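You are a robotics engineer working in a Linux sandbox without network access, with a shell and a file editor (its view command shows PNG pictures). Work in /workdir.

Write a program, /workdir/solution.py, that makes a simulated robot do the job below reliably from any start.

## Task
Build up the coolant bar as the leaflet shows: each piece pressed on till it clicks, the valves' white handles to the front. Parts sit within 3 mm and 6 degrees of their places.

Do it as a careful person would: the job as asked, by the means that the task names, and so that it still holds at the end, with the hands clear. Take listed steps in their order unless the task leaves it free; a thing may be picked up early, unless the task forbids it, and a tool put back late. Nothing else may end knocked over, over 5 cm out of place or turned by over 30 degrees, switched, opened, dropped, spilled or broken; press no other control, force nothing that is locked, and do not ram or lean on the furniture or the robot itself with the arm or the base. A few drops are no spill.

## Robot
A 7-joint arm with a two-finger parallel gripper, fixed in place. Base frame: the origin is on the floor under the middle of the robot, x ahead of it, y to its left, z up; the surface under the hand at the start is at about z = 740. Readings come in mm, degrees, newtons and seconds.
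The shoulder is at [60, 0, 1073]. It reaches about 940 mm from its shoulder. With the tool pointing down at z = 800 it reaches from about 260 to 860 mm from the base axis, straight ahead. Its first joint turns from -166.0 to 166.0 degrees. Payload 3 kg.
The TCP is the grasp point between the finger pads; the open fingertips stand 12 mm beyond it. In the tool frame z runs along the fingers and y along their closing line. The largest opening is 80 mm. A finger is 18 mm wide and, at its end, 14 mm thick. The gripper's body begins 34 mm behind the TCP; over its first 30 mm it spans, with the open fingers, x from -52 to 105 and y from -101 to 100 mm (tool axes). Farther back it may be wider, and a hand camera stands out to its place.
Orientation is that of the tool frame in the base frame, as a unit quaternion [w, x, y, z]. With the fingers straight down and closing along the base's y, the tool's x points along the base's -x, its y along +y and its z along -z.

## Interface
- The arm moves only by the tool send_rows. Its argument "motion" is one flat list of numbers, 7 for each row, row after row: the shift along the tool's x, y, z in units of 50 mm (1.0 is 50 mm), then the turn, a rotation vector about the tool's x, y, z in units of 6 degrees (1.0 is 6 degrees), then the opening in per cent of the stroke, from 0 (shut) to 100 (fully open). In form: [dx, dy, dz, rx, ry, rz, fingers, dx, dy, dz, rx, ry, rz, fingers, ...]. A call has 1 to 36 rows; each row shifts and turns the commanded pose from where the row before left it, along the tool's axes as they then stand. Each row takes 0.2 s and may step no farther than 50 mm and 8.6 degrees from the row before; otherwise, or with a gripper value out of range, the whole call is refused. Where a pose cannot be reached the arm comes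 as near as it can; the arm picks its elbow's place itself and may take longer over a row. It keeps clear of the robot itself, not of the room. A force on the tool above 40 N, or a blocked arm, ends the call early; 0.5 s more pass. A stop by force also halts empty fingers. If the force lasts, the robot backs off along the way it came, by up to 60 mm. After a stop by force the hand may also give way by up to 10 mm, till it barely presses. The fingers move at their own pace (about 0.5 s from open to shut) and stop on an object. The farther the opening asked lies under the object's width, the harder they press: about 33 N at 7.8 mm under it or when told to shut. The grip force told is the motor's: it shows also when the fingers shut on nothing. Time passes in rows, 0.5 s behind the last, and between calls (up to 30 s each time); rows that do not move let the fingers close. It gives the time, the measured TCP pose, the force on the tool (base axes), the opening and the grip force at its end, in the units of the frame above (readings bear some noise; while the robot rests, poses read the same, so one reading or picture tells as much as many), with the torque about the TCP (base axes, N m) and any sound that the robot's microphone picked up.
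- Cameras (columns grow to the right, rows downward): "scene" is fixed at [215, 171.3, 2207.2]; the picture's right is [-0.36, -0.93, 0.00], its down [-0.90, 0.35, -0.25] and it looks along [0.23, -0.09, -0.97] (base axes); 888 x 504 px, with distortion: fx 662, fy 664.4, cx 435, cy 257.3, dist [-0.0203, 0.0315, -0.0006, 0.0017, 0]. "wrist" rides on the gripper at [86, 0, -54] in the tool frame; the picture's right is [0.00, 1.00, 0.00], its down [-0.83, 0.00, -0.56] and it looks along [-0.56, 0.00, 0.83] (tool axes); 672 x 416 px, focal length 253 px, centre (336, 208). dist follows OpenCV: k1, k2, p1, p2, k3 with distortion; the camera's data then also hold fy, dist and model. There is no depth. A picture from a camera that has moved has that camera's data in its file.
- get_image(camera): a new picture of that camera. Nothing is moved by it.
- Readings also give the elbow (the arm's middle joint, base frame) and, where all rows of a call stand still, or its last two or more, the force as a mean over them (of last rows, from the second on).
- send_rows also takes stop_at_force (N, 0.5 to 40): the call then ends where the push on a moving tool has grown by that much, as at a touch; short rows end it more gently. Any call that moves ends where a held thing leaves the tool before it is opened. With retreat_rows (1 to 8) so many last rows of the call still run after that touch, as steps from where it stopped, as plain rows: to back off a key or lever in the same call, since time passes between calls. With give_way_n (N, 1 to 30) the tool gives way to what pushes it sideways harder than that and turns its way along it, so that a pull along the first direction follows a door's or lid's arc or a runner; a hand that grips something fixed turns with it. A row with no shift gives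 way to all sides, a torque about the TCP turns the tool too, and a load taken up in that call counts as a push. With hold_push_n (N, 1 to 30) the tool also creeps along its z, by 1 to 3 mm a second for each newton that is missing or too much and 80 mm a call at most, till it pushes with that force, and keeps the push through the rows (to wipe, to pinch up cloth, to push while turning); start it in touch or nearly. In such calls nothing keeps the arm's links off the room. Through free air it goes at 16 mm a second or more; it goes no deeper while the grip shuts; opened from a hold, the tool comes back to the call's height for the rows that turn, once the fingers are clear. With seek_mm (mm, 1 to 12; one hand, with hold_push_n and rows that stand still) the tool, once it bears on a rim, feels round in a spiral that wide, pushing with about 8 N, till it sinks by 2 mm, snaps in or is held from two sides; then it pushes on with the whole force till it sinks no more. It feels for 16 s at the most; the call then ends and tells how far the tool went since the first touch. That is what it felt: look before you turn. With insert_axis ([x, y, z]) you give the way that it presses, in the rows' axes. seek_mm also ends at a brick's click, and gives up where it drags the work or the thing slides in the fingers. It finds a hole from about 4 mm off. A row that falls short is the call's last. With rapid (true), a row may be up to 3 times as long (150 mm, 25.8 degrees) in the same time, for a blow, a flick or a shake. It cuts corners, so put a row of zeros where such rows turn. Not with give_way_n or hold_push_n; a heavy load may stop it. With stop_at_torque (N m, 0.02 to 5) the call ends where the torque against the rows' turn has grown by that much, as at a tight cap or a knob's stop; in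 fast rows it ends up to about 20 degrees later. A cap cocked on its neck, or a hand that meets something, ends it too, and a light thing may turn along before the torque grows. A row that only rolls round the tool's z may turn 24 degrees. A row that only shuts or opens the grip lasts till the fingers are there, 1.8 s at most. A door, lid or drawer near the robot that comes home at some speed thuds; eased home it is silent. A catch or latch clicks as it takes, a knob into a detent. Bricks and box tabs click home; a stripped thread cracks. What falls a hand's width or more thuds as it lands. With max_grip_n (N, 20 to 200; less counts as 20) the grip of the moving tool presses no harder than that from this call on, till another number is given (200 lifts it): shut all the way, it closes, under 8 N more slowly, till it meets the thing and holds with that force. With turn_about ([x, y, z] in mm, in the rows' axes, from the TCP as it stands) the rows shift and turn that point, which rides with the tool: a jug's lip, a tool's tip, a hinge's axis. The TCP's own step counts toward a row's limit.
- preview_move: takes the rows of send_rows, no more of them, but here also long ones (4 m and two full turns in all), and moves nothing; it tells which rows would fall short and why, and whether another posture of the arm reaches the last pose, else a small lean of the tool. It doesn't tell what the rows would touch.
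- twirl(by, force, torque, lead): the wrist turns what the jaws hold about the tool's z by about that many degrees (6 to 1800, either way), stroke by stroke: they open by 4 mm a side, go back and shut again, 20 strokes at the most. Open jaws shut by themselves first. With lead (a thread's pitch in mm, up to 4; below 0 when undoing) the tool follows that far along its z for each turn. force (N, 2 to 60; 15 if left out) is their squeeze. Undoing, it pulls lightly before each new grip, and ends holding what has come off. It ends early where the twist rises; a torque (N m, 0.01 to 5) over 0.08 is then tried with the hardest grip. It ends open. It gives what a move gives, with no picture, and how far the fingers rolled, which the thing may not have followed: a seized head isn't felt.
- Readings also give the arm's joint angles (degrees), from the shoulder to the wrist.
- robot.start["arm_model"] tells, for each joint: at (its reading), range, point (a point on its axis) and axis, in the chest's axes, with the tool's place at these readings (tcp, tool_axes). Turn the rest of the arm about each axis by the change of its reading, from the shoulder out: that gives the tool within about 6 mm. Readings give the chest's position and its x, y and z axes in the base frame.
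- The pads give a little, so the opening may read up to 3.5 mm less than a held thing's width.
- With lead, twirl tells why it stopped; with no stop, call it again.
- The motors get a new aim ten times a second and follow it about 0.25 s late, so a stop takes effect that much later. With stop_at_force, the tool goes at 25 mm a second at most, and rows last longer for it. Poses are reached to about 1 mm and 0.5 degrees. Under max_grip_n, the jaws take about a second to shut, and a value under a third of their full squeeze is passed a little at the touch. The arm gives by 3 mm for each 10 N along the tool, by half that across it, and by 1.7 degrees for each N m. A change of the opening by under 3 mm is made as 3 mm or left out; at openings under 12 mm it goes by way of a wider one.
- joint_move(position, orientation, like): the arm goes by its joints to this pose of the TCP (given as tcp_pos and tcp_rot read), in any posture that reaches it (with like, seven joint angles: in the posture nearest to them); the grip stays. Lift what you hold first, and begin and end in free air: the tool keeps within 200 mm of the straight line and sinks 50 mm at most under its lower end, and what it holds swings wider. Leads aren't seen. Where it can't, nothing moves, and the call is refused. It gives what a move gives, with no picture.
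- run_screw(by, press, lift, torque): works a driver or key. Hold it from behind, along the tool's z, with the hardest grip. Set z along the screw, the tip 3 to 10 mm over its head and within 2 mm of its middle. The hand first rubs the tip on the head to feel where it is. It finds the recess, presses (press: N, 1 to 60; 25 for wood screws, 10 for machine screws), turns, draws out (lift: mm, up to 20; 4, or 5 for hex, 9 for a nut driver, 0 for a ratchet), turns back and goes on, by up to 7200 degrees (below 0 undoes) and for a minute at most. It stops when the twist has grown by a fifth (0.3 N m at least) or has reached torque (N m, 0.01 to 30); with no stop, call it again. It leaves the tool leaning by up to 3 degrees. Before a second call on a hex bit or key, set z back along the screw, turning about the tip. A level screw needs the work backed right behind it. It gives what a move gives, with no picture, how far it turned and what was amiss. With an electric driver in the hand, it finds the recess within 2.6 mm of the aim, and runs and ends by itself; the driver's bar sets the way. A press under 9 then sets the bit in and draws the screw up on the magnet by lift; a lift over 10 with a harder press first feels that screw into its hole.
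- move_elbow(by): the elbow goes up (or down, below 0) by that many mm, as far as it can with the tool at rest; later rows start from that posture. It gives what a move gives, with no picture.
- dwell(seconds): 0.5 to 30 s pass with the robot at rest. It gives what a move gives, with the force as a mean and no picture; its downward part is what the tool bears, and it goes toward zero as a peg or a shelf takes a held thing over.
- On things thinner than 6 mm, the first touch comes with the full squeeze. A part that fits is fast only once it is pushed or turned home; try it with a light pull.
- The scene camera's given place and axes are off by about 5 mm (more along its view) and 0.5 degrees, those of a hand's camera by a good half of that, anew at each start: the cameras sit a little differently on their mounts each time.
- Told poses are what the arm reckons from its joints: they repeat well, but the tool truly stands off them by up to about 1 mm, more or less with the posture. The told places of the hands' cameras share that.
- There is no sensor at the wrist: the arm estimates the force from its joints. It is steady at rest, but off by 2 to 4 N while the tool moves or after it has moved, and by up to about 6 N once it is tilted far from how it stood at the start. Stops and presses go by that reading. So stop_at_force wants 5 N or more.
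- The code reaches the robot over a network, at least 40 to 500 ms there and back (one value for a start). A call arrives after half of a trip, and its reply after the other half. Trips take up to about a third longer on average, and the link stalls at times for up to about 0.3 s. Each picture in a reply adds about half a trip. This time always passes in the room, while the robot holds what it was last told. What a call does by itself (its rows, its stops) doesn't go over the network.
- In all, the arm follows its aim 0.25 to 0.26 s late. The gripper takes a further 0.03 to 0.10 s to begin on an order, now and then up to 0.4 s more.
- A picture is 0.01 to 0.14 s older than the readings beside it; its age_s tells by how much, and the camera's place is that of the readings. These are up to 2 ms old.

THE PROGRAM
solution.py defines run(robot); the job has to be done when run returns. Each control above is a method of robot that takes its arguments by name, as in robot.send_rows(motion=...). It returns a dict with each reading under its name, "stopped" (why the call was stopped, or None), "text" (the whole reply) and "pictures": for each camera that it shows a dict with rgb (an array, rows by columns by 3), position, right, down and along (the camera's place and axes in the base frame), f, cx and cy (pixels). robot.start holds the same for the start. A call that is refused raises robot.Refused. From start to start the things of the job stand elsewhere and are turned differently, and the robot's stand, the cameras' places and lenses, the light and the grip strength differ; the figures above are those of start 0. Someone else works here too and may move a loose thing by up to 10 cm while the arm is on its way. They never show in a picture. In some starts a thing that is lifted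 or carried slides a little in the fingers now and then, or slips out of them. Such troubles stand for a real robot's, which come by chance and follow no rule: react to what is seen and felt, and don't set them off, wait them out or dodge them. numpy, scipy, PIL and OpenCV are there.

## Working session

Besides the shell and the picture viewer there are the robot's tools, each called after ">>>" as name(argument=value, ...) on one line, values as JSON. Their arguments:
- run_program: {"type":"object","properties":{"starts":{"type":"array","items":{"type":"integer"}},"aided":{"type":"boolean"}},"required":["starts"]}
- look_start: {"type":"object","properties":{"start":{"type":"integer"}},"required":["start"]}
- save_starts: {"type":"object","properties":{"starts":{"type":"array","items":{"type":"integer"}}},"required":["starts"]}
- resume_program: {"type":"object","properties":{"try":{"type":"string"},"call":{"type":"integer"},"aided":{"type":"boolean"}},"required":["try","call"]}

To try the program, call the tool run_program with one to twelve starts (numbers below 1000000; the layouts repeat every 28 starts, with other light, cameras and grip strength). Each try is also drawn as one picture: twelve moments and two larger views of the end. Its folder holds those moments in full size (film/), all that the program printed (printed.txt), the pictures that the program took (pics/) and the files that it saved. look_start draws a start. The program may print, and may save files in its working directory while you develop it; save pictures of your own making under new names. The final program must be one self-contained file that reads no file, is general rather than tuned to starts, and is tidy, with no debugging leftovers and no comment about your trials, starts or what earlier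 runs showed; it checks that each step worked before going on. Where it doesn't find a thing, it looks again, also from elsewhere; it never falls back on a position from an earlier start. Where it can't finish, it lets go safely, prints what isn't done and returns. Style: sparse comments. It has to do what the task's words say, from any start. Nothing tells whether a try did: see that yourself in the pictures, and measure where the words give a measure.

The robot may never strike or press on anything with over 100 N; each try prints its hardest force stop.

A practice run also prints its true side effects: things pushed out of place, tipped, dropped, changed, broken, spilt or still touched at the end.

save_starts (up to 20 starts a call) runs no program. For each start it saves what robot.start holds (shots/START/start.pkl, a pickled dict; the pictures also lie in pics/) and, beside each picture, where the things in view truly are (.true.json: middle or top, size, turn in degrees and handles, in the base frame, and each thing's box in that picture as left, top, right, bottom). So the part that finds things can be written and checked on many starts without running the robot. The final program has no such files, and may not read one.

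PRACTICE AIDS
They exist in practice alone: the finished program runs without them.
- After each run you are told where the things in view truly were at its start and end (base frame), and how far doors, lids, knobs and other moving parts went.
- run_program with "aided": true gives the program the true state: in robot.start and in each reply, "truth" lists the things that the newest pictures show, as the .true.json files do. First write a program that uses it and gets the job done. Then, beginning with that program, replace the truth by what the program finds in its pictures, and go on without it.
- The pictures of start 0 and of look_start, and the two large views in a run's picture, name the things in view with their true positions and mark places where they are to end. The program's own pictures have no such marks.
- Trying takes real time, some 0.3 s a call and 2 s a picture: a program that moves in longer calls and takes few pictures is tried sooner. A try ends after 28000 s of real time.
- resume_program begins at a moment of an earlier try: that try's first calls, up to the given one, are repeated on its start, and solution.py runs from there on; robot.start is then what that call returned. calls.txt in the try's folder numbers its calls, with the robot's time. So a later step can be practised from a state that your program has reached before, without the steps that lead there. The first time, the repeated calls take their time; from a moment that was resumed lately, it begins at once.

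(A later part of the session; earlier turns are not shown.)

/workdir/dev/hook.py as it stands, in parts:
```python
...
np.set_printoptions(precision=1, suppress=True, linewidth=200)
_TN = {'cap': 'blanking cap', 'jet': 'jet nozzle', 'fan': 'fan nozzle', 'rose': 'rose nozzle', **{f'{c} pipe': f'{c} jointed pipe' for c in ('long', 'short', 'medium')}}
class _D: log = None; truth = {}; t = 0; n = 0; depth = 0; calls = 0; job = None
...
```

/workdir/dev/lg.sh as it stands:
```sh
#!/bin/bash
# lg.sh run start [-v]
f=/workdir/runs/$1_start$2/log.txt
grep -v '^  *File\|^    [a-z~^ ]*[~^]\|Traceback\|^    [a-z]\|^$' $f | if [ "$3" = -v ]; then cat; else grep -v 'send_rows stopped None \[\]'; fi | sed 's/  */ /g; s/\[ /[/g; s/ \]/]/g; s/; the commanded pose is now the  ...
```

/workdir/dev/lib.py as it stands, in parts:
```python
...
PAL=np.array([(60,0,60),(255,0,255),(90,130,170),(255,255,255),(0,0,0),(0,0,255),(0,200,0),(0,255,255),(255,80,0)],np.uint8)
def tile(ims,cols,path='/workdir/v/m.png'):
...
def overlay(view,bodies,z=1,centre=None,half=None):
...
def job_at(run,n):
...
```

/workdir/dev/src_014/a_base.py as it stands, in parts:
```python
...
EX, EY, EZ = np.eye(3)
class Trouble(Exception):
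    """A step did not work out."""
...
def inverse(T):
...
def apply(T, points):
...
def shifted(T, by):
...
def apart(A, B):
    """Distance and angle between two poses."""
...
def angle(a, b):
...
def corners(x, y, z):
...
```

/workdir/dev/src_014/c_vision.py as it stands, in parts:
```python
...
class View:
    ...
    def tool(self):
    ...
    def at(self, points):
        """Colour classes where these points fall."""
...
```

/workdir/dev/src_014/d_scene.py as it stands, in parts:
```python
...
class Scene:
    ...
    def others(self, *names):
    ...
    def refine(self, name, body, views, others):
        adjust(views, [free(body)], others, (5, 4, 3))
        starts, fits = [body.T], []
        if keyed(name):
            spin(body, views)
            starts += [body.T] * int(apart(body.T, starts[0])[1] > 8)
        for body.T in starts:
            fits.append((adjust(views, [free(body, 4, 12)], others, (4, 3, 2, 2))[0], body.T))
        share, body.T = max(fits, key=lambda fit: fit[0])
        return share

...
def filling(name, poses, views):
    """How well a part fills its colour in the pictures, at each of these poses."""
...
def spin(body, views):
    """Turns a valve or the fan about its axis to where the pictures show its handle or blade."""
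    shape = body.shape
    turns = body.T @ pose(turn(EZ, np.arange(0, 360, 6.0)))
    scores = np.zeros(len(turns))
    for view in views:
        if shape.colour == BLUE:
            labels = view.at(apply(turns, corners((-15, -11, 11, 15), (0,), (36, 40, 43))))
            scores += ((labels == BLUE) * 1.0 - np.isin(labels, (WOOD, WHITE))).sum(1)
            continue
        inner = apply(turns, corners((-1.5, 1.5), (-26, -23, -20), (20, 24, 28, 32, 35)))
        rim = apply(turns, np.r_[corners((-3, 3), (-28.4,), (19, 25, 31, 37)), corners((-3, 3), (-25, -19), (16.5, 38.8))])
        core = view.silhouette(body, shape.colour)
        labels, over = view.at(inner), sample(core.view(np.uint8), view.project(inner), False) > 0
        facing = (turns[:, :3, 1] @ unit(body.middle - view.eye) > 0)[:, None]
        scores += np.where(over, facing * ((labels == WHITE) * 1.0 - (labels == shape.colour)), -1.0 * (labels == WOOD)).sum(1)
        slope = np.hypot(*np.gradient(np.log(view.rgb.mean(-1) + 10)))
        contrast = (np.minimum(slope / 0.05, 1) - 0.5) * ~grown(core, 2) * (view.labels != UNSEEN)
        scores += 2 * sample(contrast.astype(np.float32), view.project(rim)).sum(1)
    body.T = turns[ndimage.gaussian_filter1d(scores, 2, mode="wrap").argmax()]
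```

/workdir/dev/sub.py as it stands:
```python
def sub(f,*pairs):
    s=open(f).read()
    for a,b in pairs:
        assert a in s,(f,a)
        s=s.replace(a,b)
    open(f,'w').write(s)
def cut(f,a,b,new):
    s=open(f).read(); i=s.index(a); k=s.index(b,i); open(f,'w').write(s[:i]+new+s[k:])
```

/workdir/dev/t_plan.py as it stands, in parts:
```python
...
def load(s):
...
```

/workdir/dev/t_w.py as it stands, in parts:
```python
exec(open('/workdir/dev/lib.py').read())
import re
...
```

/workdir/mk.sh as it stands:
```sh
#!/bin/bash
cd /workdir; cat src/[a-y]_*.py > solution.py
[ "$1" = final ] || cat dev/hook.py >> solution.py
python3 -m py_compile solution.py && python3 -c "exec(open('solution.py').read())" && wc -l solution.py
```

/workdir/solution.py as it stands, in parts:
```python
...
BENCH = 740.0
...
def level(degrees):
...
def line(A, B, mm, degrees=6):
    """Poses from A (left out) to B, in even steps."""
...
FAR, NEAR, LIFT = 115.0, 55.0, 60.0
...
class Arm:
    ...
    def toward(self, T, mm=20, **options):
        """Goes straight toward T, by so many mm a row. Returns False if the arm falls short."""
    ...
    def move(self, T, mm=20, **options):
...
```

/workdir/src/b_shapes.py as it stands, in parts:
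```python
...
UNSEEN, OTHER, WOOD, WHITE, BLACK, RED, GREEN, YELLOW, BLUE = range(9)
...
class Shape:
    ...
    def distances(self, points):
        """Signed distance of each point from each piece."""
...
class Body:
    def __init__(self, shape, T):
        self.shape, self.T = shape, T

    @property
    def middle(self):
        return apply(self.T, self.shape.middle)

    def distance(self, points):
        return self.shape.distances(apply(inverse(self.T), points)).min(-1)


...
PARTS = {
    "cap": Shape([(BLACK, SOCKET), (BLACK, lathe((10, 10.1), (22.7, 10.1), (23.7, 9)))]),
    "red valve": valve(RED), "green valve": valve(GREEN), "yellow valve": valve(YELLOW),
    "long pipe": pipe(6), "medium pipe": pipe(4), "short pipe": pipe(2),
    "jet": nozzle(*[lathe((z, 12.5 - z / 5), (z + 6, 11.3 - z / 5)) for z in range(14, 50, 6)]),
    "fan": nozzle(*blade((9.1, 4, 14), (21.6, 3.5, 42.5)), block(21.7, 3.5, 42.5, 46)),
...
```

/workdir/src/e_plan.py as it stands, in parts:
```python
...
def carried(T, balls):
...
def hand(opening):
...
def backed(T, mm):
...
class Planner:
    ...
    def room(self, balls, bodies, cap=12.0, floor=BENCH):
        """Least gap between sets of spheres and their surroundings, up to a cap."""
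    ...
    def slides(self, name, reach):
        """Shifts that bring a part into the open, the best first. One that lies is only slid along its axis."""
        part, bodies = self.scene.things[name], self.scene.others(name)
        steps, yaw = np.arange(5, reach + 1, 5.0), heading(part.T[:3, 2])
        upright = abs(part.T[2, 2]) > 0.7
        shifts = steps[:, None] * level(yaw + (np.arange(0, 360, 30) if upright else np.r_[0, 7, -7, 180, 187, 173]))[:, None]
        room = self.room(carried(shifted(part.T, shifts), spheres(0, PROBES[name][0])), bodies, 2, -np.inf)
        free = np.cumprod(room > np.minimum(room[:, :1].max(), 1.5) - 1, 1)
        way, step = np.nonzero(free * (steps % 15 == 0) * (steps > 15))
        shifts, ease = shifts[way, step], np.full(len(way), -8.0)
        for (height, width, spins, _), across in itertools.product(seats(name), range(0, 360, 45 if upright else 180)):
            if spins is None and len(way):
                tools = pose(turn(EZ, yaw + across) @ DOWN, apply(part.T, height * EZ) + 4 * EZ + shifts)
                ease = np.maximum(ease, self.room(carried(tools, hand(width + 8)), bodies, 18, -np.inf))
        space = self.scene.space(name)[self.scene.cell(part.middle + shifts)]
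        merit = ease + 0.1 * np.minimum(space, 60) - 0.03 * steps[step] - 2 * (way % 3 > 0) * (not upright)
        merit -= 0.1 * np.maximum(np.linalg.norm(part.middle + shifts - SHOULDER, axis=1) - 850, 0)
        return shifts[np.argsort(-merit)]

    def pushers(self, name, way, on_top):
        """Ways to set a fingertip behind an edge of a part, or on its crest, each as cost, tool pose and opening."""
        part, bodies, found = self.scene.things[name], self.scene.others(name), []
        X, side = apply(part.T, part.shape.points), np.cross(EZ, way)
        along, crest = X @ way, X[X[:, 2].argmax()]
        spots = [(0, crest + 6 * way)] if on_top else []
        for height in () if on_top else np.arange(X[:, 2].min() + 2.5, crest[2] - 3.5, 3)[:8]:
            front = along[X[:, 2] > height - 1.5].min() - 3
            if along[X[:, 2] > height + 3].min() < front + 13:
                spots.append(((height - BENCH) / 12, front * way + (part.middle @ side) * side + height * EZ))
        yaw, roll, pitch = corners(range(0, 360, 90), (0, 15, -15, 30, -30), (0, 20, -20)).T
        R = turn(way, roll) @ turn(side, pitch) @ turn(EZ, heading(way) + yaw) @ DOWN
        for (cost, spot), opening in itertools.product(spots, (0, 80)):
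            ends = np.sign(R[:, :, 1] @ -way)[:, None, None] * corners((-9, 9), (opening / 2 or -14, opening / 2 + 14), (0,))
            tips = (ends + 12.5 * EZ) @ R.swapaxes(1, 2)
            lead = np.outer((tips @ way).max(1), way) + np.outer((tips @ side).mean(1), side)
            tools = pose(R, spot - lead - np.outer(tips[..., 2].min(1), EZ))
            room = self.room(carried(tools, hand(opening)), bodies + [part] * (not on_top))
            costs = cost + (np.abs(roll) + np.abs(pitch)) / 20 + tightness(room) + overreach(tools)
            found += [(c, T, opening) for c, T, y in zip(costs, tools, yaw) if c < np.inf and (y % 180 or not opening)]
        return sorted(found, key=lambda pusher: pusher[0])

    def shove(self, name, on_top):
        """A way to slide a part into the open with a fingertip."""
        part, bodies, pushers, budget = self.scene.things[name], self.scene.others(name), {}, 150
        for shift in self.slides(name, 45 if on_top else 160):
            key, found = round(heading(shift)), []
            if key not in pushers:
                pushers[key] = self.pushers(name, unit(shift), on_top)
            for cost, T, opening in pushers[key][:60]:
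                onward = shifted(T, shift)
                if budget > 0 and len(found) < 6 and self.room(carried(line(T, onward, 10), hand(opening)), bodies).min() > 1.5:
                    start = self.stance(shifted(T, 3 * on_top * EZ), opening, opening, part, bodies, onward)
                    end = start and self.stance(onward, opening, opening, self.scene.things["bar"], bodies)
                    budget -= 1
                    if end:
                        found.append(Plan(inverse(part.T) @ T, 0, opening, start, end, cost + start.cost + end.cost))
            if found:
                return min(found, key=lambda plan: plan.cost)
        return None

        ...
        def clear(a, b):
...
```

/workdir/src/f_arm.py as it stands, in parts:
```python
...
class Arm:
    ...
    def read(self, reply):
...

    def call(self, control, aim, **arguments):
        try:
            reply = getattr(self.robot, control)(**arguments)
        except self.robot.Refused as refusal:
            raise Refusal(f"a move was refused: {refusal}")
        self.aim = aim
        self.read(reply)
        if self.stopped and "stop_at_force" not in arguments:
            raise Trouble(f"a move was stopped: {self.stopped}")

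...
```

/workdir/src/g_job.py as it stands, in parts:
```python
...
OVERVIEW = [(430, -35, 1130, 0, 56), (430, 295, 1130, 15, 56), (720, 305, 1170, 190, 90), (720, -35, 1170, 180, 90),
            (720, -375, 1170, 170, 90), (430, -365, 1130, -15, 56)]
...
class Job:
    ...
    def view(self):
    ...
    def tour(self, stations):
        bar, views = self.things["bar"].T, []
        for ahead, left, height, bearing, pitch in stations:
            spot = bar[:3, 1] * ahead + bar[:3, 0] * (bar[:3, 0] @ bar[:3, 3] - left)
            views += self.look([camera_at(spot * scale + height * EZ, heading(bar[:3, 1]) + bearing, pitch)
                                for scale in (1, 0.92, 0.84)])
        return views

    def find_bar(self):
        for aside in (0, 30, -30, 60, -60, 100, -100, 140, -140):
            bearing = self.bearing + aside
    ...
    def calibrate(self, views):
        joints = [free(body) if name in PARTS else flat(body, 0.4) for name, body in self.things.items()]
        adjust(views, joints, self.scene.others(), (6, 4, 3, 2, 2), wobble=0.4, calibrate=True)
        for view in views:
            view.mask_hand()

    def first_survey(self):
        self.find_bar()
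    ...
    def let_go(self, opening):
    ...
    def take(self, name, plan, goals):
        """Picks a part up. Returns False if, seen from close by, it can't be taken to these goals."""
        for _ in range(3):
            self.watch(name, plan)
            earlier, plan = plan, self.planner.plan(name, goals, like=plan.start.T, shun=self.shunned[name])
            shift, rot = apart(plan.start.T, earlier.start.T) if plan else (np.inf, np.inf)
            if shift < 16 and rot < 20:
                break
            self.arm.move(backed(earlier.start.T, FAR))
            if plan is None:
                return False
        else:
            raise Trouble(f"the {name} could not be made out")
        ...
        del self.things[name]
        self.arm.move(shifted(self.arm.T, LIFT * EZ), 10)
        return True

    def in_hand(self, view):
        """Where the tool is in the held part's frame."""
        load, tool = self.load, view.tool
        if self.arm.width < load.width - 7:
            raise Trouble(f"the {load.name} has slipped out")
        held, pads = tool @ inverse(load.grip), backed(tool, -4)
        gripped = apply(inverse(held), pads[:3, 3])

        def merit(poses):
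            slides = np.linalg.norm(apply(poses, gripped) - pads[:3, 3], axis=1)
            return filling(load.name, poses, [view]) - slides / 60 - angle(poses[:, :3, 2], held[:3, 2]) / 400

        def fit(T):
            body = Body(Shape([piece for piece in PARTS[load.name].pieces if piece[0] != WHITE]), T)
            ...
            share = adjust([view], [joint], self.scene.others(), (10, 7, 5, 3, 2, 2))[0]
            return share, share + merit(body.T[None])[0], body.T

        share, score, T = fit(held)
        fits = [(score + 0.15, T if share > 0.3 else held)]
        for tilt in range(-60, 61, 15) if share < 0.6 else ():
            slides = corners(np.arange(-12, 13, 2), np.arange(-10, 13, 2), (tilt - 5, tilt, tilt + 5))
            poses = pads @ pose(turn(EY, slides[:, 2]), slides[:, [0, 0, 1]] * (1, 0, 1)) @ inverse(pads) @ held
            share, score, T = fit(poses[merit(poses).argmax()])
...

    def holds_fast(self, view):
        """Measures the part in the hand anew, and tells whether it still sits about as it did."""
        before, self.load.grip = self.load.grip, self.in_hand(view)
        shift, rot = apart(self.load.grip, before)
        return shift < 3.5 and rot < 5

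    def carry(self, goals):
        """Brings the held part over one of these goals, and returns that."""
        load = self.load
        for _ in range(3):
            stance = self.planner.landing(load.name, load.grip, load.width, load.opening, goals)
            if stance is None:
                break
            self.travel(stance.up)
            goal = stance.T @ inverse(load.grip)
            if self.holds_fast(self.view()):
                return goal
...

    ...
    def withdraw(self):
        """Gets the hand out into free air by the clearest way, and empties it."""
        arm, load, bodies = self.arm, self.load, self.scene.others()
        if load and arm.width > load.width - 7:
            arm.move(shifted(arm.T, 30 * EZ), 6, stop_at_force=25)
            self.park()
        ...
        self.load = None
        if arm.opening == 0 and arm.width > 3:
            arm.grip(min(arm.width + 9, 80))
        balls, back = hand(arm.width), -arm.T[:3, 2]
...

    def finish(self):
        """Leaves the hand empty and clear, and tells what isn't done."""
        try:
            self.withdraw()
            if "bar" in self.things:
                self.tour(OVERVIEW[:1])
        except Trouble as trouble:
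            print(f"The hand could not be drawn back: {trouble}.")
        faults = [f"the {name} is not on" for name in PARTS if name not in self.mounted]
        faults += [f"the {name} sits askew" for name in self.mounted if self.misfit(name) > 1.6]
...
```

```bash
cd /workdir && (OMP_NUM_THREADS=1 python3 dev/t_hand2.py '0[12][049]_start*' > /tmp/hand_old.txt 2>&1 &) ; sleep 5; python3 - <<'EOF'
import sys; sys.path.insert(0,'dev')
from sub import sub, cut
sub('src/f_arm.py',('''    def call(self, control, aim, **arguments):''','''    @property
    def holds(self):
        return self.opening == 0 and self.width > 3

    def call(self, control, aim, **arguments):'''))
sub('src/g_job.py',
('''        load, tool = self.load, view.tool
        if self.arm.width < load.width - 7:
            raise Trouble(f"the {load.name} has slipped out")
        held, pads = tool @ inverse(load.grip), backed(tool, -4)
        gripped = apply(inverse(held), pads[:3, 3])

        def merit(poses):
            slides = np.linalg.norm(apply(poses, gripped) - pads[:3, 3], axis=1)
            return filling(load.name, poses, [view]) - slides / 60 - angle(poses[:, :3, 2], held[:3, 2]) / 400
''','''        load, tool = self.load, view.tool
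        held, pads = tool @ inverse(load.grip), backed(tool, -4)
        gripped = apply(inverse(held), pads[:3, 3])
        face = apply(tool, corners(np.linspace(-9, 9, 5), (view.width / 2,), np.linspace(-6, 12, 4)))

        def merit(poses):
            slides = np.linalg.norm(apply(poses, gripped) - pads[:3, 3], axis=1)
            gaps = PARTS[load.name].distances(apply(inverse(poses), face)).min((1, 2))
            costs = slides / 60 + angle(poses[:, :3, 2], held[:3, 2]) / 400 + np.clip(np.abs(gaps) - 1, 0, 1.5) / 5
            return filling(load.name, poses, [view]) - costs
'''),
('''        for tilt in range(-60, 61, 15) if share < 0.6 else ():
            slides = corners(np.arange(-12, 13, 2), np.arange(-10, 13, 2), (tilt - 5, tilt, tilt + 5))
''','''        for tilt in range(-60, 61, 15) if share < 0.6 or abs(view.width - load.width) > 2.5 else ():
            slides = corners(np.arange(-18, 19, 2), np.arange(-12, 27, 2), (tilt - 5, tilt, tilt + 5))
'''),
('''        before, self.load.grip = self.load.grip, self.in_hand(view)
        shift, rot = apart(self.load.grip, before)
''','''        load = self.load
        if not self.arm.holds:
            raise Trouble(f"the {load.name} has slipped out")
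        before, load.grip = load.grip, self.in_hand(view)
        load.width, load.opening = self.arm.width + 0.5, max(load.opening, self.arm.width + 6)
        shift, rot = apart(load.grip, before)
'''),
('''        arm, load, bodies = self.arm, self.load, self.scene.others()
        if load and arm.width > load.width - 7:
''','''        arm, bodies = self.arm, self.scene.others()
        if self.load and arm.holds:
'''),
("        if arm.opening == 0 and arm.width > 3:\n","        if arm.holds:\n"))
EOF
OMP_NUM_THREADS=1 python3 dev/t_hand2.py '0[12][049]_start*' > /tmp/hand_new.txt 2>&1; sleep 20; wc -l /tmp/hand_*.txt; diff /tmp/hand_old.txt /tmp/hand_new.txt
```

```text
  5 /tmp/hand_new.txt
  5 /tmp/hand_old.txt
 10 total
```

```bash
cd /workdir && cat /tmp/hand_new.txt; cat > /tmp/rh.sh <<'EOF'
cd /workdir; for p in '014*' '019*' '020*'; do OMP_NUM_THREADS=1 python3 dev/t_hand2.py "$p"; done
EOF
time bash /tmp/rh.sh
```

```text
Traceback (most recent call last):
  File "/workdir/dev/t_hand2.py", line 7, in <module>
    for n in map(int,re.findall(r'in_hand -> v(\d+)',open(r+'/log.txt').read())):
                                                     ~~~~^^^^^^^^^^^^^^
FileNotFoundError: [Errno 2] No such file or directory: '/workdir/runs/010_start10/log.txt'
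14.1 171 jet before 16.0 32 after 7.9 23 0.2 0.65
14.1 172 jet before 16.4 32 after 7.5 23 0.14 0.55
14.11 115 fan before 1.4 1 after 3.0 1 0.71 0.71
14.11 116 fan before 2.6 1 after 3.4 1 0.78 0.78
14.5 51 green valve before 2.2 2 after 2.8 2 0.74 0.74
14.5 71 yellow valve before 1.2 1 after 1.4 0 0.37 0.56
14.9 104 long pipe before 2.5 1 after 2.6 1 0.98 0.98
174 25.174022912979126
19.13 14 cap before 3.4 1 after 3.2 1 0.98 0.98
19.13 15 cap before 3.6 1 after 3.3 1 1.0 1.0
19.13 23 red valve before 5.0 3 after 4.0 2 0.66 0.66
19.13 24 red valve before 3.5 2 after 3.4 1 0.82 0.82
19.13 88 fan before 2.7 1 after 2.7 1 1.0 1.0
19.13 89 fan before 3.5 1 after 3.5 1 0.96 0.96
19.13 125 jet before 2.1 0 after 2.7 0 0.82 0.82
19.13 126 jet before 2.9 0 after 3.0 0 0.77 0.77
19.2 106 fan before 2.8 1 after 2.8 1 0.84 0.84
19.4 105 fan before 3.2 1 after 2.9 1 0.91 0.91
169 24.378466606140137
20.28 48 jet before 1.8 1 after 9.3 24 0.51 0.95
20.28 49 jet before 9.1 24 after 9.2 24 0.81 0.81
20.28 74 green valve before 1.5 3 after 1.4 3 0.34 0.34
20.28 113 fan before 2.9 0 after 2.7 0 0.95 0.95
20.28 114 fan before 2.8 1 after 2.7 1 0.98 0.98
20.29 28 red valve before 13.9 17 after 3.6 6 0.15 0.85
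20.29 29 red valve before 4.3 5 after 3.7 5 0.87 0.87
20.29 30 red valve before 3.3 5 after 3.2 4 0.87 0.87
20.29 41 green valve before 21.9 2 after 21.9 2 0.04 0.44
20.29 42 green valve before 9.7 38 after 9.1 37 0.52 0.68
20.29 43 green valve before 9.1 37 after 9.5 36 0.64 0.69
20.29 44 green valve before 14.8 90 after 30.4 64 0.28 0.6
20.29 45 green valve before 18.1 98 after 18.0 98 0.57 0.57
20.31 14 yellow valve before 2.8 5 after 2.6 5 0.9 0.9
20.31 77 short pipe before 2.6 0 after 2.7 2 0.96 0.96
20.33 14 yellow valve before 4.9 3 after 2.9 3 0.98 0.98
20.33 15 yellow valve before 3.0 2 after 2.9 2 0.99 0.99
20.33 41 green valve before 2.6 1 after 2.9 2 0.85 0.85
20.33 42 green valve before 2.3 3 after 3.0 3 0.7 0.7
20.33 72 medium pipe before 2.6 0 after 2.8 1 0.72 0.72
20.33 73 medium pipe before 2.8 1 after 3.0 1 0.72 0.72
20.44 94 jet before 2.7 0 after 3.1 0 0.89 0.89
177 27.04476237297058
real	1m19.395s
user	1m18.121s
sys	0m1.317s
```

```bash
cd /workdir && cat > dev/t_h3.py <<'EOF'
src=open('/workdir/src/g_job.py').read()
exec(open('/workdir/dev/lib.py').read())
TN={'cap':'blanking cap','jet':'jet nozzle','fan':'fan nozzle','rose':'rose nozzle',**{f'{c} pipe':f'{c} jointed pipe' for c in ('long','short','medium')}}
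FITS=[]
src=src.replace("            return share, share + merit","            FITS.append((share, merit(body.T[None])[0], filling(load.name, body.T[None], [view])[0], body.T, T))\n            return share, share + merit")
exec(src)
ims=[]
for a in sys.argv[1:]:
    r,n=a.split(':'); j,v,d=job_at(r.replace('.','_start'),int(n)); L=j.load; t=d['truth'][TN.get(L.name,L.name)]; P=PARTS[L.name].points
    FITS.clear(); g=j.in_hand(v); print(a,L.name,d['width'],t['tilt'])
    for s,m,f,T,T0 in FITS:
        e=lambda T:(apply(T,(P.min(0)+P.max(0))/2)-t['centre'],round(angle(T[:3,2],EZ)))
        print('  share %.2f merit %.2f fill %.2f'%(s,m,f),*e(T),' from',*e(T0))
    held=v.tool@inverse(L.grip); T=shifted(held,t['centre']-apply(held,(P.min(0)+P.max(0))/2))
    print('  true-ish fill',filling(L.name,T[None],[v]))
    for T in (T,v.tool@inverse(g)): ims.append(overlay(v,[Body(PARTS[L.name],T)],2,apply(v.tool,(0,0,15)),100))
    v.rgb=PAL[v.labels][:,:,::-1].astype(np.float32); ims.append(overlay(v,[],2,apply(v.tool,(0,0,15)),100))
tile(ims,3)
EOF
OMP_NUM_THREADS=1 python3 dev/t_h3.py 020.29:41 020.28:48 014.1:171
```

```text
020.29:41 green valve 17.1 2
  share 0.04 merit 0.01 fill 0.32 [-0.6  1.4 21.6] 0  from [-0.4  1.5 21.9] 0
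  share 0.21 merit 0.26 fill 0.77 [ 5.7  4.5 -0.5] 54  from [ 4.6  4.4 -2.3] 55
  share 0.15 merit 0.33 fill 0.81 [ 3.8  3.8 -0.6] 50  from [ 2.5  3.2 -1.8] 50
  share 0.38 merit 0.21 fill 0.72 [5.  4.7 0.4] 24  from [ 4.8  4.6 -1.1] 25
  share 0.33 merit 0.26 fill 0.68 [ 5.4  4.9 -1.6] 15  from [6.3 5.5 0.1] 15
  share 0.11 merit 0.34 fill 0.74 [9.7 7.5 1.4] 5  from [9.8 7.5 1.3] 5
  share 0.44 merit 0.18 fill 0.55 [2.3 3.6 2.5] 11  from [3.3 3.7 3. ] 10
  share 0.29 merit 0.12 fill 0.54 [-2.   0.9  3.6] 26  from [-1.2  1.1  4.6] 25
  share 0.36 merit 0.07 fill 0.55 [-0.1  2.1  4.2] 43  from [1.6 2.7 6. ] 40
  share 0.10 merit -0.04 fill 0.63 [ 1.8  3.1 10.4] 66  from [ 2.2  3.1 11.3] 65
  true-ish fill [0.6]
020.28:48 jet 24.6 106
  share 0.51 merit 0.83 fill 0.85 [ 0.4  0.2 -0.7] 105  from [ 0.1  0.2 -1.8] 105
  share 0.14 merit 0.55 fill 0.74 [ 4.4  1.4 13.4] 50  from [ 5.1  1.6 11.3] 50
  share 0.36 merit 0.66 fill 0.77 [ 0.8  0.5 10.5] 69  from [1.5 0.6 9.2] 65
  share 0.88 merit 0.84 fill 0.90 [-0.9  0.1  4.8] 88  from [-1.  -0.1  6.6] 80
  share 0.88 merit 0.84 fill 0.90 [-0.9  0.1  4.7] 88  from [-1.  -0.1  4.9] 85
  share 0.51 merit 0.83 fill 0.85 [ 0.3  0.2 -0.7] 105  from [ 0.1  0.2 -1.8] 105
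  share 0.68 merit 0.81 fill 0.85 [ 1.8  0.7 -4.1] 115  from [ 1.5  0.6 -4.8] 115
  share 0.95 merit 0.79 fill 0.86 [ 4.4  1.6 -8. ] 130  from [ 4.6  1.4 -8.9] 130
  share 0.81 merit 0.77 fill 0.88 [ 6.7  2.2 -8.5] 134  from [ 7.6  2.2 -7.6] 145
  share 0.20 merit 0.59 fill 0.76 [ 10.1   3.  -12.6] 157  from [  9.8   2.8 -11. ] 160
  true-ish fill [0.9]
014.1:171 jet 24.2 32
  share 0.20 merit 0.54 fill 0.60 [  5.8 -11.8  -1.1] 3  from [  7.3 -14.1   2. ] 0
  share 0.09 merit 0.38 fill 0.63 [ 13.2 -24.3  -8.7] 60  from [ 12.5 -23.1 -12.1] 60
  share 0.09 merit 0.43 fill 0.65 [ 10.5 -19.8  -6. ] 39  from [ 10.3 -19.3  -7.7] 40
  share 0.10 merit 0.45 fill 0.66 [  7.2 -14.4  -3.4] 22  from [  8.4 -15.9  -1.2] 25
  share 0.14 merit 0.49 fill 0.66 [  5.7 -11.9  -1.9] 11  from [  5.5 -11.1  -2.9] 10
  share 0.22 merit 0.53 fill 0.64 [ 4.  -9.   0.3] 5  from [ 3.2 -7.  -3.2] 5
  share 0.06 merit 0.62 fill 0.72 [ 3.  -6.2 -0.4] 19  from [ 1.9 -4.8 -3.9] 20
  share 0.11 merit 0.71 fill 0.82 [ 2.2 -5.1 -3. ] 33  from [ 1.8 -4.7 -4.9] 35
  share 0.24 merit 0.77 fill 0.91 [ 0.6 -2.6 -3.8] 40  from [ 0.9 -3.  -4.1] 40
  share 0.65 merit 0.69 fill 0.86 [-0.7 -0.1 -7.9] 55  from [-0.5 -0.6 -7.9] 55
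  true-ish fill [0.9]
```

View /workdir/v/m.png

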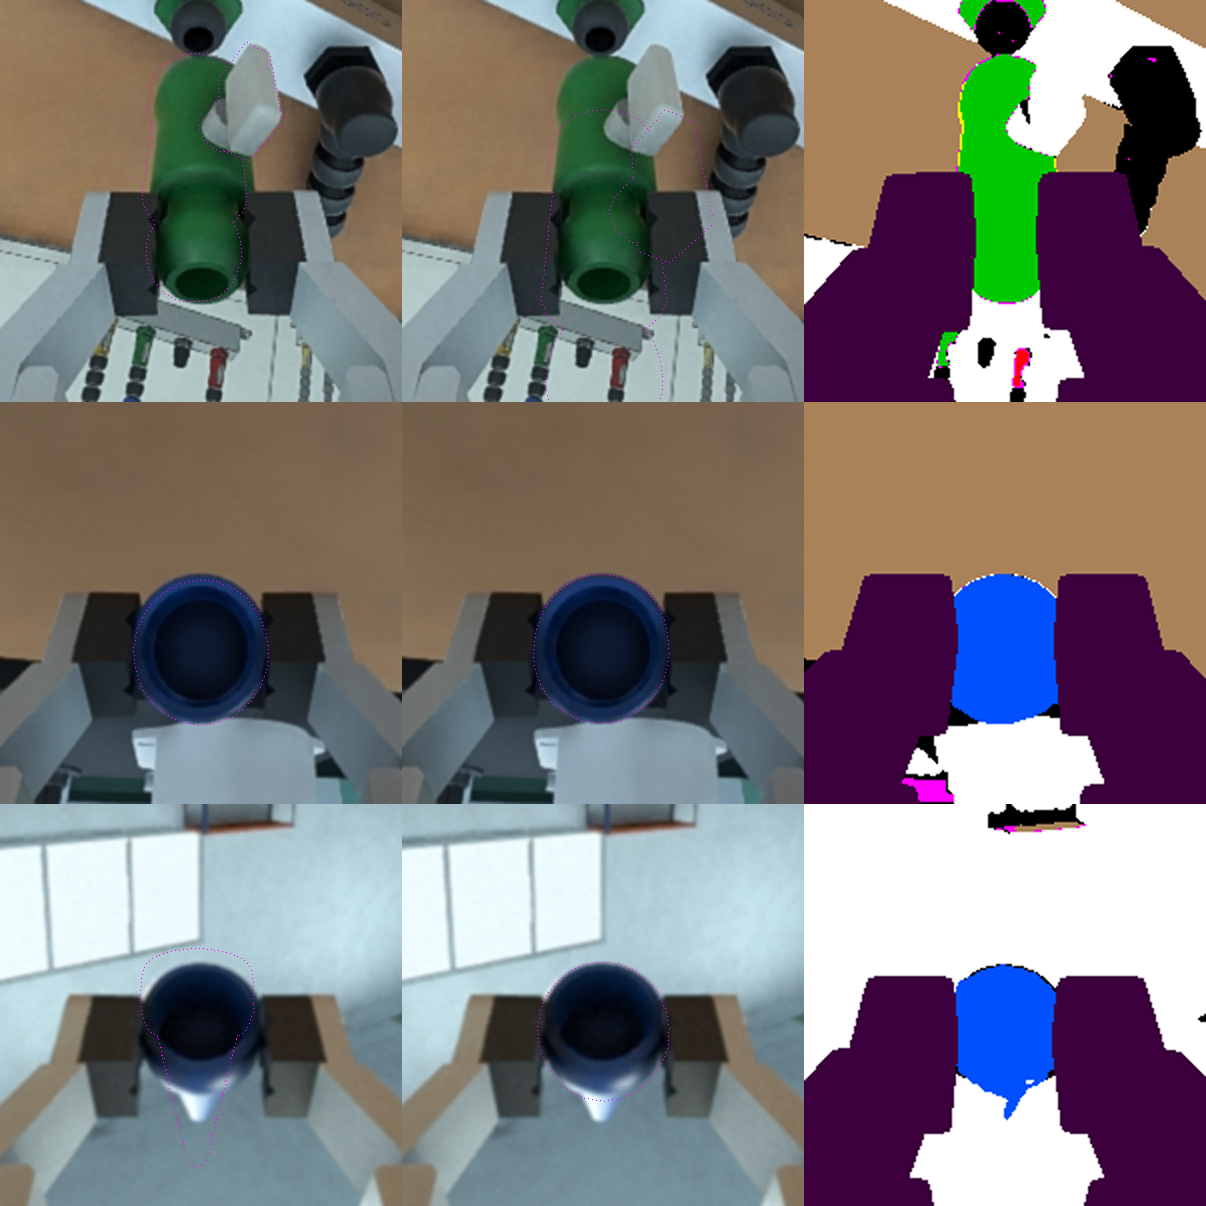

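```bash
cd /workdir && python3 - <<'EOF'
import sys; sys.path.insert(0,'dev')
from sub import sub, cut
sub('src/d_scene.py',('''    for view in views:
        inner, outer = view.at(apply(poses, fill)), view.at(apply(poses, rim))
        scores += ((inner == colour) * 1.0 - np.isin(inner, (WOOD, WHITE))).mean(1) - 0.3 * (outer == colour).mean(1)
''','''    behind = [label for label in (WOOD, WHITE) if label not in PARTS[name].colours]
    for view in views:
        inner, outer = view.at(apply(poses, fill)), view.at(apply(poses, rim))
        scores += ((inner == colour) * 1.0 - np.isin(inner, behind)).mean(1) - 0.3 * (outer == colour).mean(1)
'''))
sub('src/g_job.py',("return share, share + merit(body.T[None])[0], body.T","return share, 0.5 * share + merit(body.T[None])[0], body.T"),("fits = [(score + 0.15, T if","fits = [(score + 0.2, T if"))
EOF
sed -i 's/"            return share, share + merit"/"            return share, 0.5 * share + merit"/; s/\\n            return share, share + merit/\\n            return share, 0.5 * share + merit/' dev/t_h3.py
OMP_NUM_THREADS=1 python3 dev/t_h3.py 020.29:41 020.29:28 014.5:71 020.28:74
```

```text
020.29:41 green valve 17.1 2
  share 0.04 merit 0.19 fill 0.50 [-0.6  1.4 21.6] 0  from [-0.4  1.5 21.9] 0
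  share 0.21 merit 0.26 fill 0.77 [ 5.7  4.5 -0.5] 54  from [ 4.6  4.4 -2.3] 55
  share 0.15 merit 0.33 fill 0.81 [ 3.8  3.8 -0.6] 50  from [ 2.5  3.2 -1.8] 50
  share 0.38 merit 0.25 fill 0.76 [5.  4.7 0.4] 24  from [ 4.8  4.6 -1.1] 25
  share 0.33 merit 0.34 fill 0.76 [ 5.4  4.9 -1.6] 15  from [6.3 5.5 0.1] 15
  share 0.71 merit 0.32 fill 0.69 [-0.1  2.1 -0.3] 1  from [2.9 3.5 1.3] 5
  share 0.44 merit 0.34 fill 0.72 [2.3 3.6 2.5] 11  from [3.3 3.7 3. ] 10
  share 0.29 merit 0.27 fill 0.69 [-2.   0.9  3.6] 26  from [-1.2  1.1  4.6] 25
  share 0.19 merit 0.25 fill 0.76 [5.1 4.8 4.1] 40  from [5.1 4.7 3.9] 40
  share 0.00 merit 0.14 fill 0.58 [ 2.6  3.3 26.5] 55  from [ 3.   3.5 26.9] 55
  true-ish fill [0.7]
020.29:28 red valve 17.1 17
  share 0.15 merit 0.86 fill 0.88 [ -2.7 -13.   -0.8] 1  from [ -2.6 -13.6  -1.6] 0
  share 0.27 merit 0.59 fill 0.83 [2.1 7.7 5.4] 57  from [ 1.8  8.5 10.4] 60
  share 0.59 merit 0.70 fill 0.85 [0.6 1.8 1.1] 38  from [0.6 2.1 5. ] 40
  share 0.85 merit 0.79 fill 0.88 [-0.7 -3.4 -0.8] 23  from [-0.5 -3.2  1.2] 25
  share 0.79 merit 0.81 fill 0.90 [-0.6 -3.  -0.5] 20  from [-1.3 -7.2 -0.5] 15
  share 0.13 merit 0.86 fill 0.92 [-1.7 -8.1 -0.3] 9  from [ -2.1 -11.4  -1.4] 5
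  share 0.07 merit 0.75 fill 0.81 [ -3.  -15.7  -1. ] 9  from [ -3.1 -16.4  -0.2] 10
  share 0.09 merit 0.57 fill 0.66 [ -4.3 -22.5   0.1] 25  from [ -4.3 -22.6   1.5] 25
  share 0.08 merit 0.47 fill 0.58 [ -5.7 -29.7   2.9] 40  from [ -5.7 -29.8   3.6] 40
  share 0.07 merit 0.48 fill 0.64 [ -6.6 -34.3   7.2] 55  from [ -6.6 -34.4   8.2] 55
  true-ish fill [0.9]
014.5:71 yellow valve 17.4 1
  share 0.37 merit 0.89 fill 0.89 [ 1.3 -0.2 -0.6] 1  from [ 1.2  0.  -0.4] 0
  share 0.20 merit 0.59 fill 0.84 [-1.3 17.5 10.7] 54  from [-2.1 15.6 12.9] 55
  share 0.10 merit 0.74 fill 0.88 [-1.7 11.9  3.9] 34  from [-1.7 13.5  9.1] 40
  share 0.29 merit 0.79 fill 0.88 [-1.2 10.3  3. ] 25  from [-0.8  9.2  4.4] 25
  share 0.56 merit 0.84 fill 0.88 [ 0.6  3.  -0.3] 3  from [0.3 3.9 1. ] 10
  share 0.30 merit 0.89 fill 0.89 [ 1.3 -0.3 -0.5] 1  from [ 1.2  0.  -0.4] 0
  share 0.17 merit 0.83 fill 0.89 [ 1.4 -1.  -1.2] 8  from [ 1.7 -2.3 -1.9] 10
  share 0.10 merit 0.72 fill 0.80 [ 2.3 -7.2 -1.6] 21  from [ 2.8 -7.5 -4.2] 25
  share 0.12 merit 0.59 fill 0.71 [  2.7 -13.4  -2.2] 32  from [  4.3 -14.1  -4.1] 40
  share 0.07 merit 0.34 fill 0.57 [  5.5 -19.6  -0.8] 55  from [  5.5 -19.3  -0.7] 55
  true-ish fill [0.8]
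020.28:74 green valve 24.8 3
  share 0.34 merit 0.84 fill 0.84 [ 0.8  0.5 -0.8] 1  from [ 0.7  0.7 -1.2] 0
  share 0.18 merit 0.62 fill 0.77 [  6.1 -17.3  -4.4] 55  from [  6.1 -17.2  -5.2] 55
  share 0.07 merit 0.70 fill 0.80 [  4.4 -12.7  -2.1] 39  from [  4.7 -12.8  -2.3] 40
  share 0.19 merit 0.73 fill 0.80 [ 3.1 -7.6 -1.5] 25  from [ 3.2 -7.9 -0.7] 25
  share 0.30 merit 0.80 fill 0.84 [ 1.2 -1.2 -1.7] 8  from [ 1.7 -2.7 -0.5] 10
  share 0.27 merit 0.83 fill 0.86 [ 0.8  1.2 -0.6] 3  from [ 0.2  2.3 -1.7] 5
  share 0.17 merit 0.79 fill 0.87 [ 0.3  3.6 -0.5] 12  from [-0.8  5.5 -3.3] 15
  share 0.07 merit 0.77 fill 0.87 [-1.   7.9 -3.5] 24  from [-1.6  8.3 -5.3] 25
  share 0.14 merit 0.68 fill 0.83 [-1.7 10.5 -6.3] 37  from [-2.6 11.8 -9.3] 40
  share 0.10 merit 0.65 fill 0.86 [-3.1 12.7 -8.4] 52  from [ -3.2  13.8 -11.3] 55
  true-ish fill [0.8]
```

```bash
cd /workdir && python3 - <<'EOF'
import sys; sys.path.insert(0,'dev')
from sub import sub, cut
sub('src/g_job.py',("fits = [(score + 0.2, T if share > 0.3 else held)]","fits = [(score + 0.25, T) if share > 0.3 else (score, held)]"))
EOF
bash /tmp/rh.sh | awk '$(NF-2)>4 || $(NF-3)>3.5 || NF<4'; dev/lg.sh 020 33 -v | sed -n '/c51 watch/,/c66 /p' | cut -c1-200; dev/lg.sh 020 29 | grep -A8 'c361 recover' | cut -c1-200;  python3 dev/show.py 2 2 020.29:53:greenvalve 020.33:13:yellowvalve
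```

```text
14.1 171 jet before 16.0 32 after 7.9 23 0.2 0.65
14.1 172 jet before 16.4 32 after 7.5 23 0.14 0.55
 112 c51 watch -> v13 err [-0.8 2.4 -0.5] tilt 93.0/93
 112 c51 plan -> yellow valve c1.9(0.3,1.1) lean-90 z7 w25/36 tilt3 1s
 120 c59 close_on -> w 24.4 F [-1.6 -4.3 19.4]
 122 c60 take TROUBLE the arm fell short
 122 c60 relocate TROUBLE the arm fell short
 122 c60 recover 
 122 c60 withdraw 
 124 c61 park 
 131 c66 in_hand -> v14 moved [3.3 -0. 3.6] [-0. -0. 0.] err [1.3 2.4 1.2] tilt 93.0/90
 660 c361 recover 
 660 c361 withdraw 
 664 c362 survey 
 712 c391 survey -> v59 eye [0.6 -0.7 -3.2 11.8 -15.3 39.2] missing [] 20s
 712 c391 plan -> green valve c6.0(0.7,0.7) lean-53 z55 w19/30 tilt40 1s
 712 c391 take green valve
 745 c400 watch -> v61 err [-0.1 0.9 -0.5] tilt 93.0/93
 745 c400 plan -> green valve c3.8(0.4,0.8) lean-45 z56 w19/30 tilt48 0s
 755 c406 close_on -> w 17.1 F [-0.2 -2.6 -0.4]awk: cmd. line:1: (FILENAME=- FNR=9) fatal: attempt to access field -1
Exception ignored on flushing sys.stdout:
BrokenPipeError: [Errno 32] Broken pipe
Exception ignored on flushing sys.stdout:
BrokenPipeError: [Errno 32] Broken pipe
```

View /workdir/v/m.png

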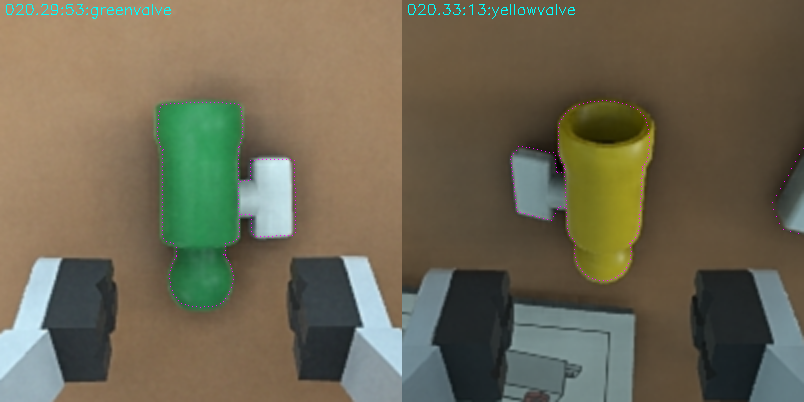

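```bash
cd /workdir && python3 - <<'EOF'
import sys; sys.path.insert(0,'dev')
from sub import sub, cut
sub('src/g_job.py',
("        self.arm.move(shifted(self.arm.T, LIFT * EZ), 10)\n        return True","        self.arm.toward(shifted(self.arm.T, LIFT * EZ), 10)\n        return True"),
('''                                for scale in (1, 0.92, 0.84)])
        return views
''','''                                for scale in (1, 0.92, 0.84)])
        if not views:
            raise Trouble("the bench could not be looked at")
        return views
'''),
('''    def finish(self):
        """Leaves the hand empty and clear, and tells what isn't done."""
        try:
            self.withdraw()
            if "bar" in self.things:
                self.tour(OVERVIEW[:1])
        except Trouble as trouble:
            print(f"The hand could not be drawn back: {trouble}.")
''','''    def set_down(self):
        """The last resort with a part in the hand: lowers it until it touches, and lets go."""
        if self.load:
            self.arm.toward(shifted(self.arm.T, (BENCH - self.arm.T[2, 3]) * EZ), 5, stop_at_force=7)
            self.let_go(self.load.opening)

    def stand_clear(self):
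        if "bar" in self.things:
            self.tour(OVERVIEW[:1])

    def finish(self):
        """Leaves the hand empty and clear, and tells what isn't done."""
        for step in (self.withdraw, self.set_down, self.stand_clear):
            try:
                step()
            except Trouble as trouble:
                print(f"While drawing back: {trouble}.")
'''))
sub('src/d_scene.py',('''        for body.T in starts:
            fits''','''        for T in starts:
            body.T = T
            fits'''))
EOF
./mk.sh final; awk 'length>120 {print FILENAME": "FNR": "length}' src/*.py; python3 -m pyflakes solution.py 2>&1 | head; python3 - <<'EOF'
import re,collections
s=open('/workdir/solution.py').read()
c=collections.Counter(re.findall(r'[A-Za-z_]\w*',s))
print([w for w in set(re.findall(r'def (\w+)',s))|set(re.findall(r'^([A-Z_]+)\b',s,re.M))|set(re.findall(r'self\.(\w+)',s)) if c[w]<2])
EOF
```

```text
2090 solution.py
src/d_scene.py: 382: 123
src/d_scene.py: 386: 127
src/e_plan.py: 295: 126
src/e_plan.py: 322: 125
src/e_plan.py: 340: 128
python3.13: No module named pyflakes
[]
```

```bash
cd /workdir && python3 - <<'EOF'
import sys; sys.path.insert(0,'dev')
from sub import sub, cut
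sub('src/d_scene.py',
('''        rim = apply(turns, np.r_[corners((-3, 3), (-28.4,), (19, 25, 31, 37)), corners((-3, 3), (-25, -19), (16.5, 38.8))])
''','''        rim = apply(turns, np.r_[corners((-3, 3), (-28.4,), (19, 25, 31, 37)),
                                 corners((-3, 3), (-25, -19), (16.5, 38.8))])
'''),
('''        scores += np.where(over, facing * ((labels == WHITE) * 1.0 - (labels == shape.colour)), -1.0 * (labels == WOOD)).sum(1)
''','''        covering = facing * ((labels == WHITE) * 1.0 - (labels == shape.colour))
        scores += np.where(over, covering, -1.0 * (labels == WOOD)).sum(1)
'''))
sub('src/e_plan.py',
('''        shifts = steps[:, None] * level(yaw + (np.arange(0, 360, 30) if upright else np.r_[0, 7, -7, 180, 187, 173]))[:, None]
''','''        bearings = yaw + (np.arange(0, 360, 30) if upright else np.r_[0, 7, -7, 180, 187, 173])
        shifts = steps[:, None] * level(bearings)[:, None]
'''),
('''            ends = np.sign(R[:, :, 1] @ -way)[:, None, None] * corners((-9, 9), (opening / 2 or -14, opening / 2 + 14), (0,))
            tips = (ends + 12.5 * EZ) @ R.swapaxes(1, 2)
''','''            ends = corners((-9, 9), (opening / 2 or -14, opening / 2 + 14), (0,))
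            tips = (np.sign(R[:, :, 1] @ -way)[:, None, None] * ends + 12.5 * EZ) @ R.swapaxes(1, 2)
'''),
('''                onward = shifted(T, shift)
                if budget > 0 and len(found) < 6 and self.room(carried(line(T, onward, 10), hand(opening)), bodies).min() > 1.5:
''','''                if budget <= 0 or len(found) == 6:
                    break
                onward = shifted(T, shift)
                if self.room(carried(line(T, onward, 10), hand(opening)), bodies).min() > 1.5:
'''))
EOF
./mk.sh final; awk 'length>120' solution.py; grep -n -i 'trial\|start [0-9]\|debug\|truth\|open(\|pickle' solution.py; ./mk.sh
```

```text
2095 solution.py
2175 solution.py
```

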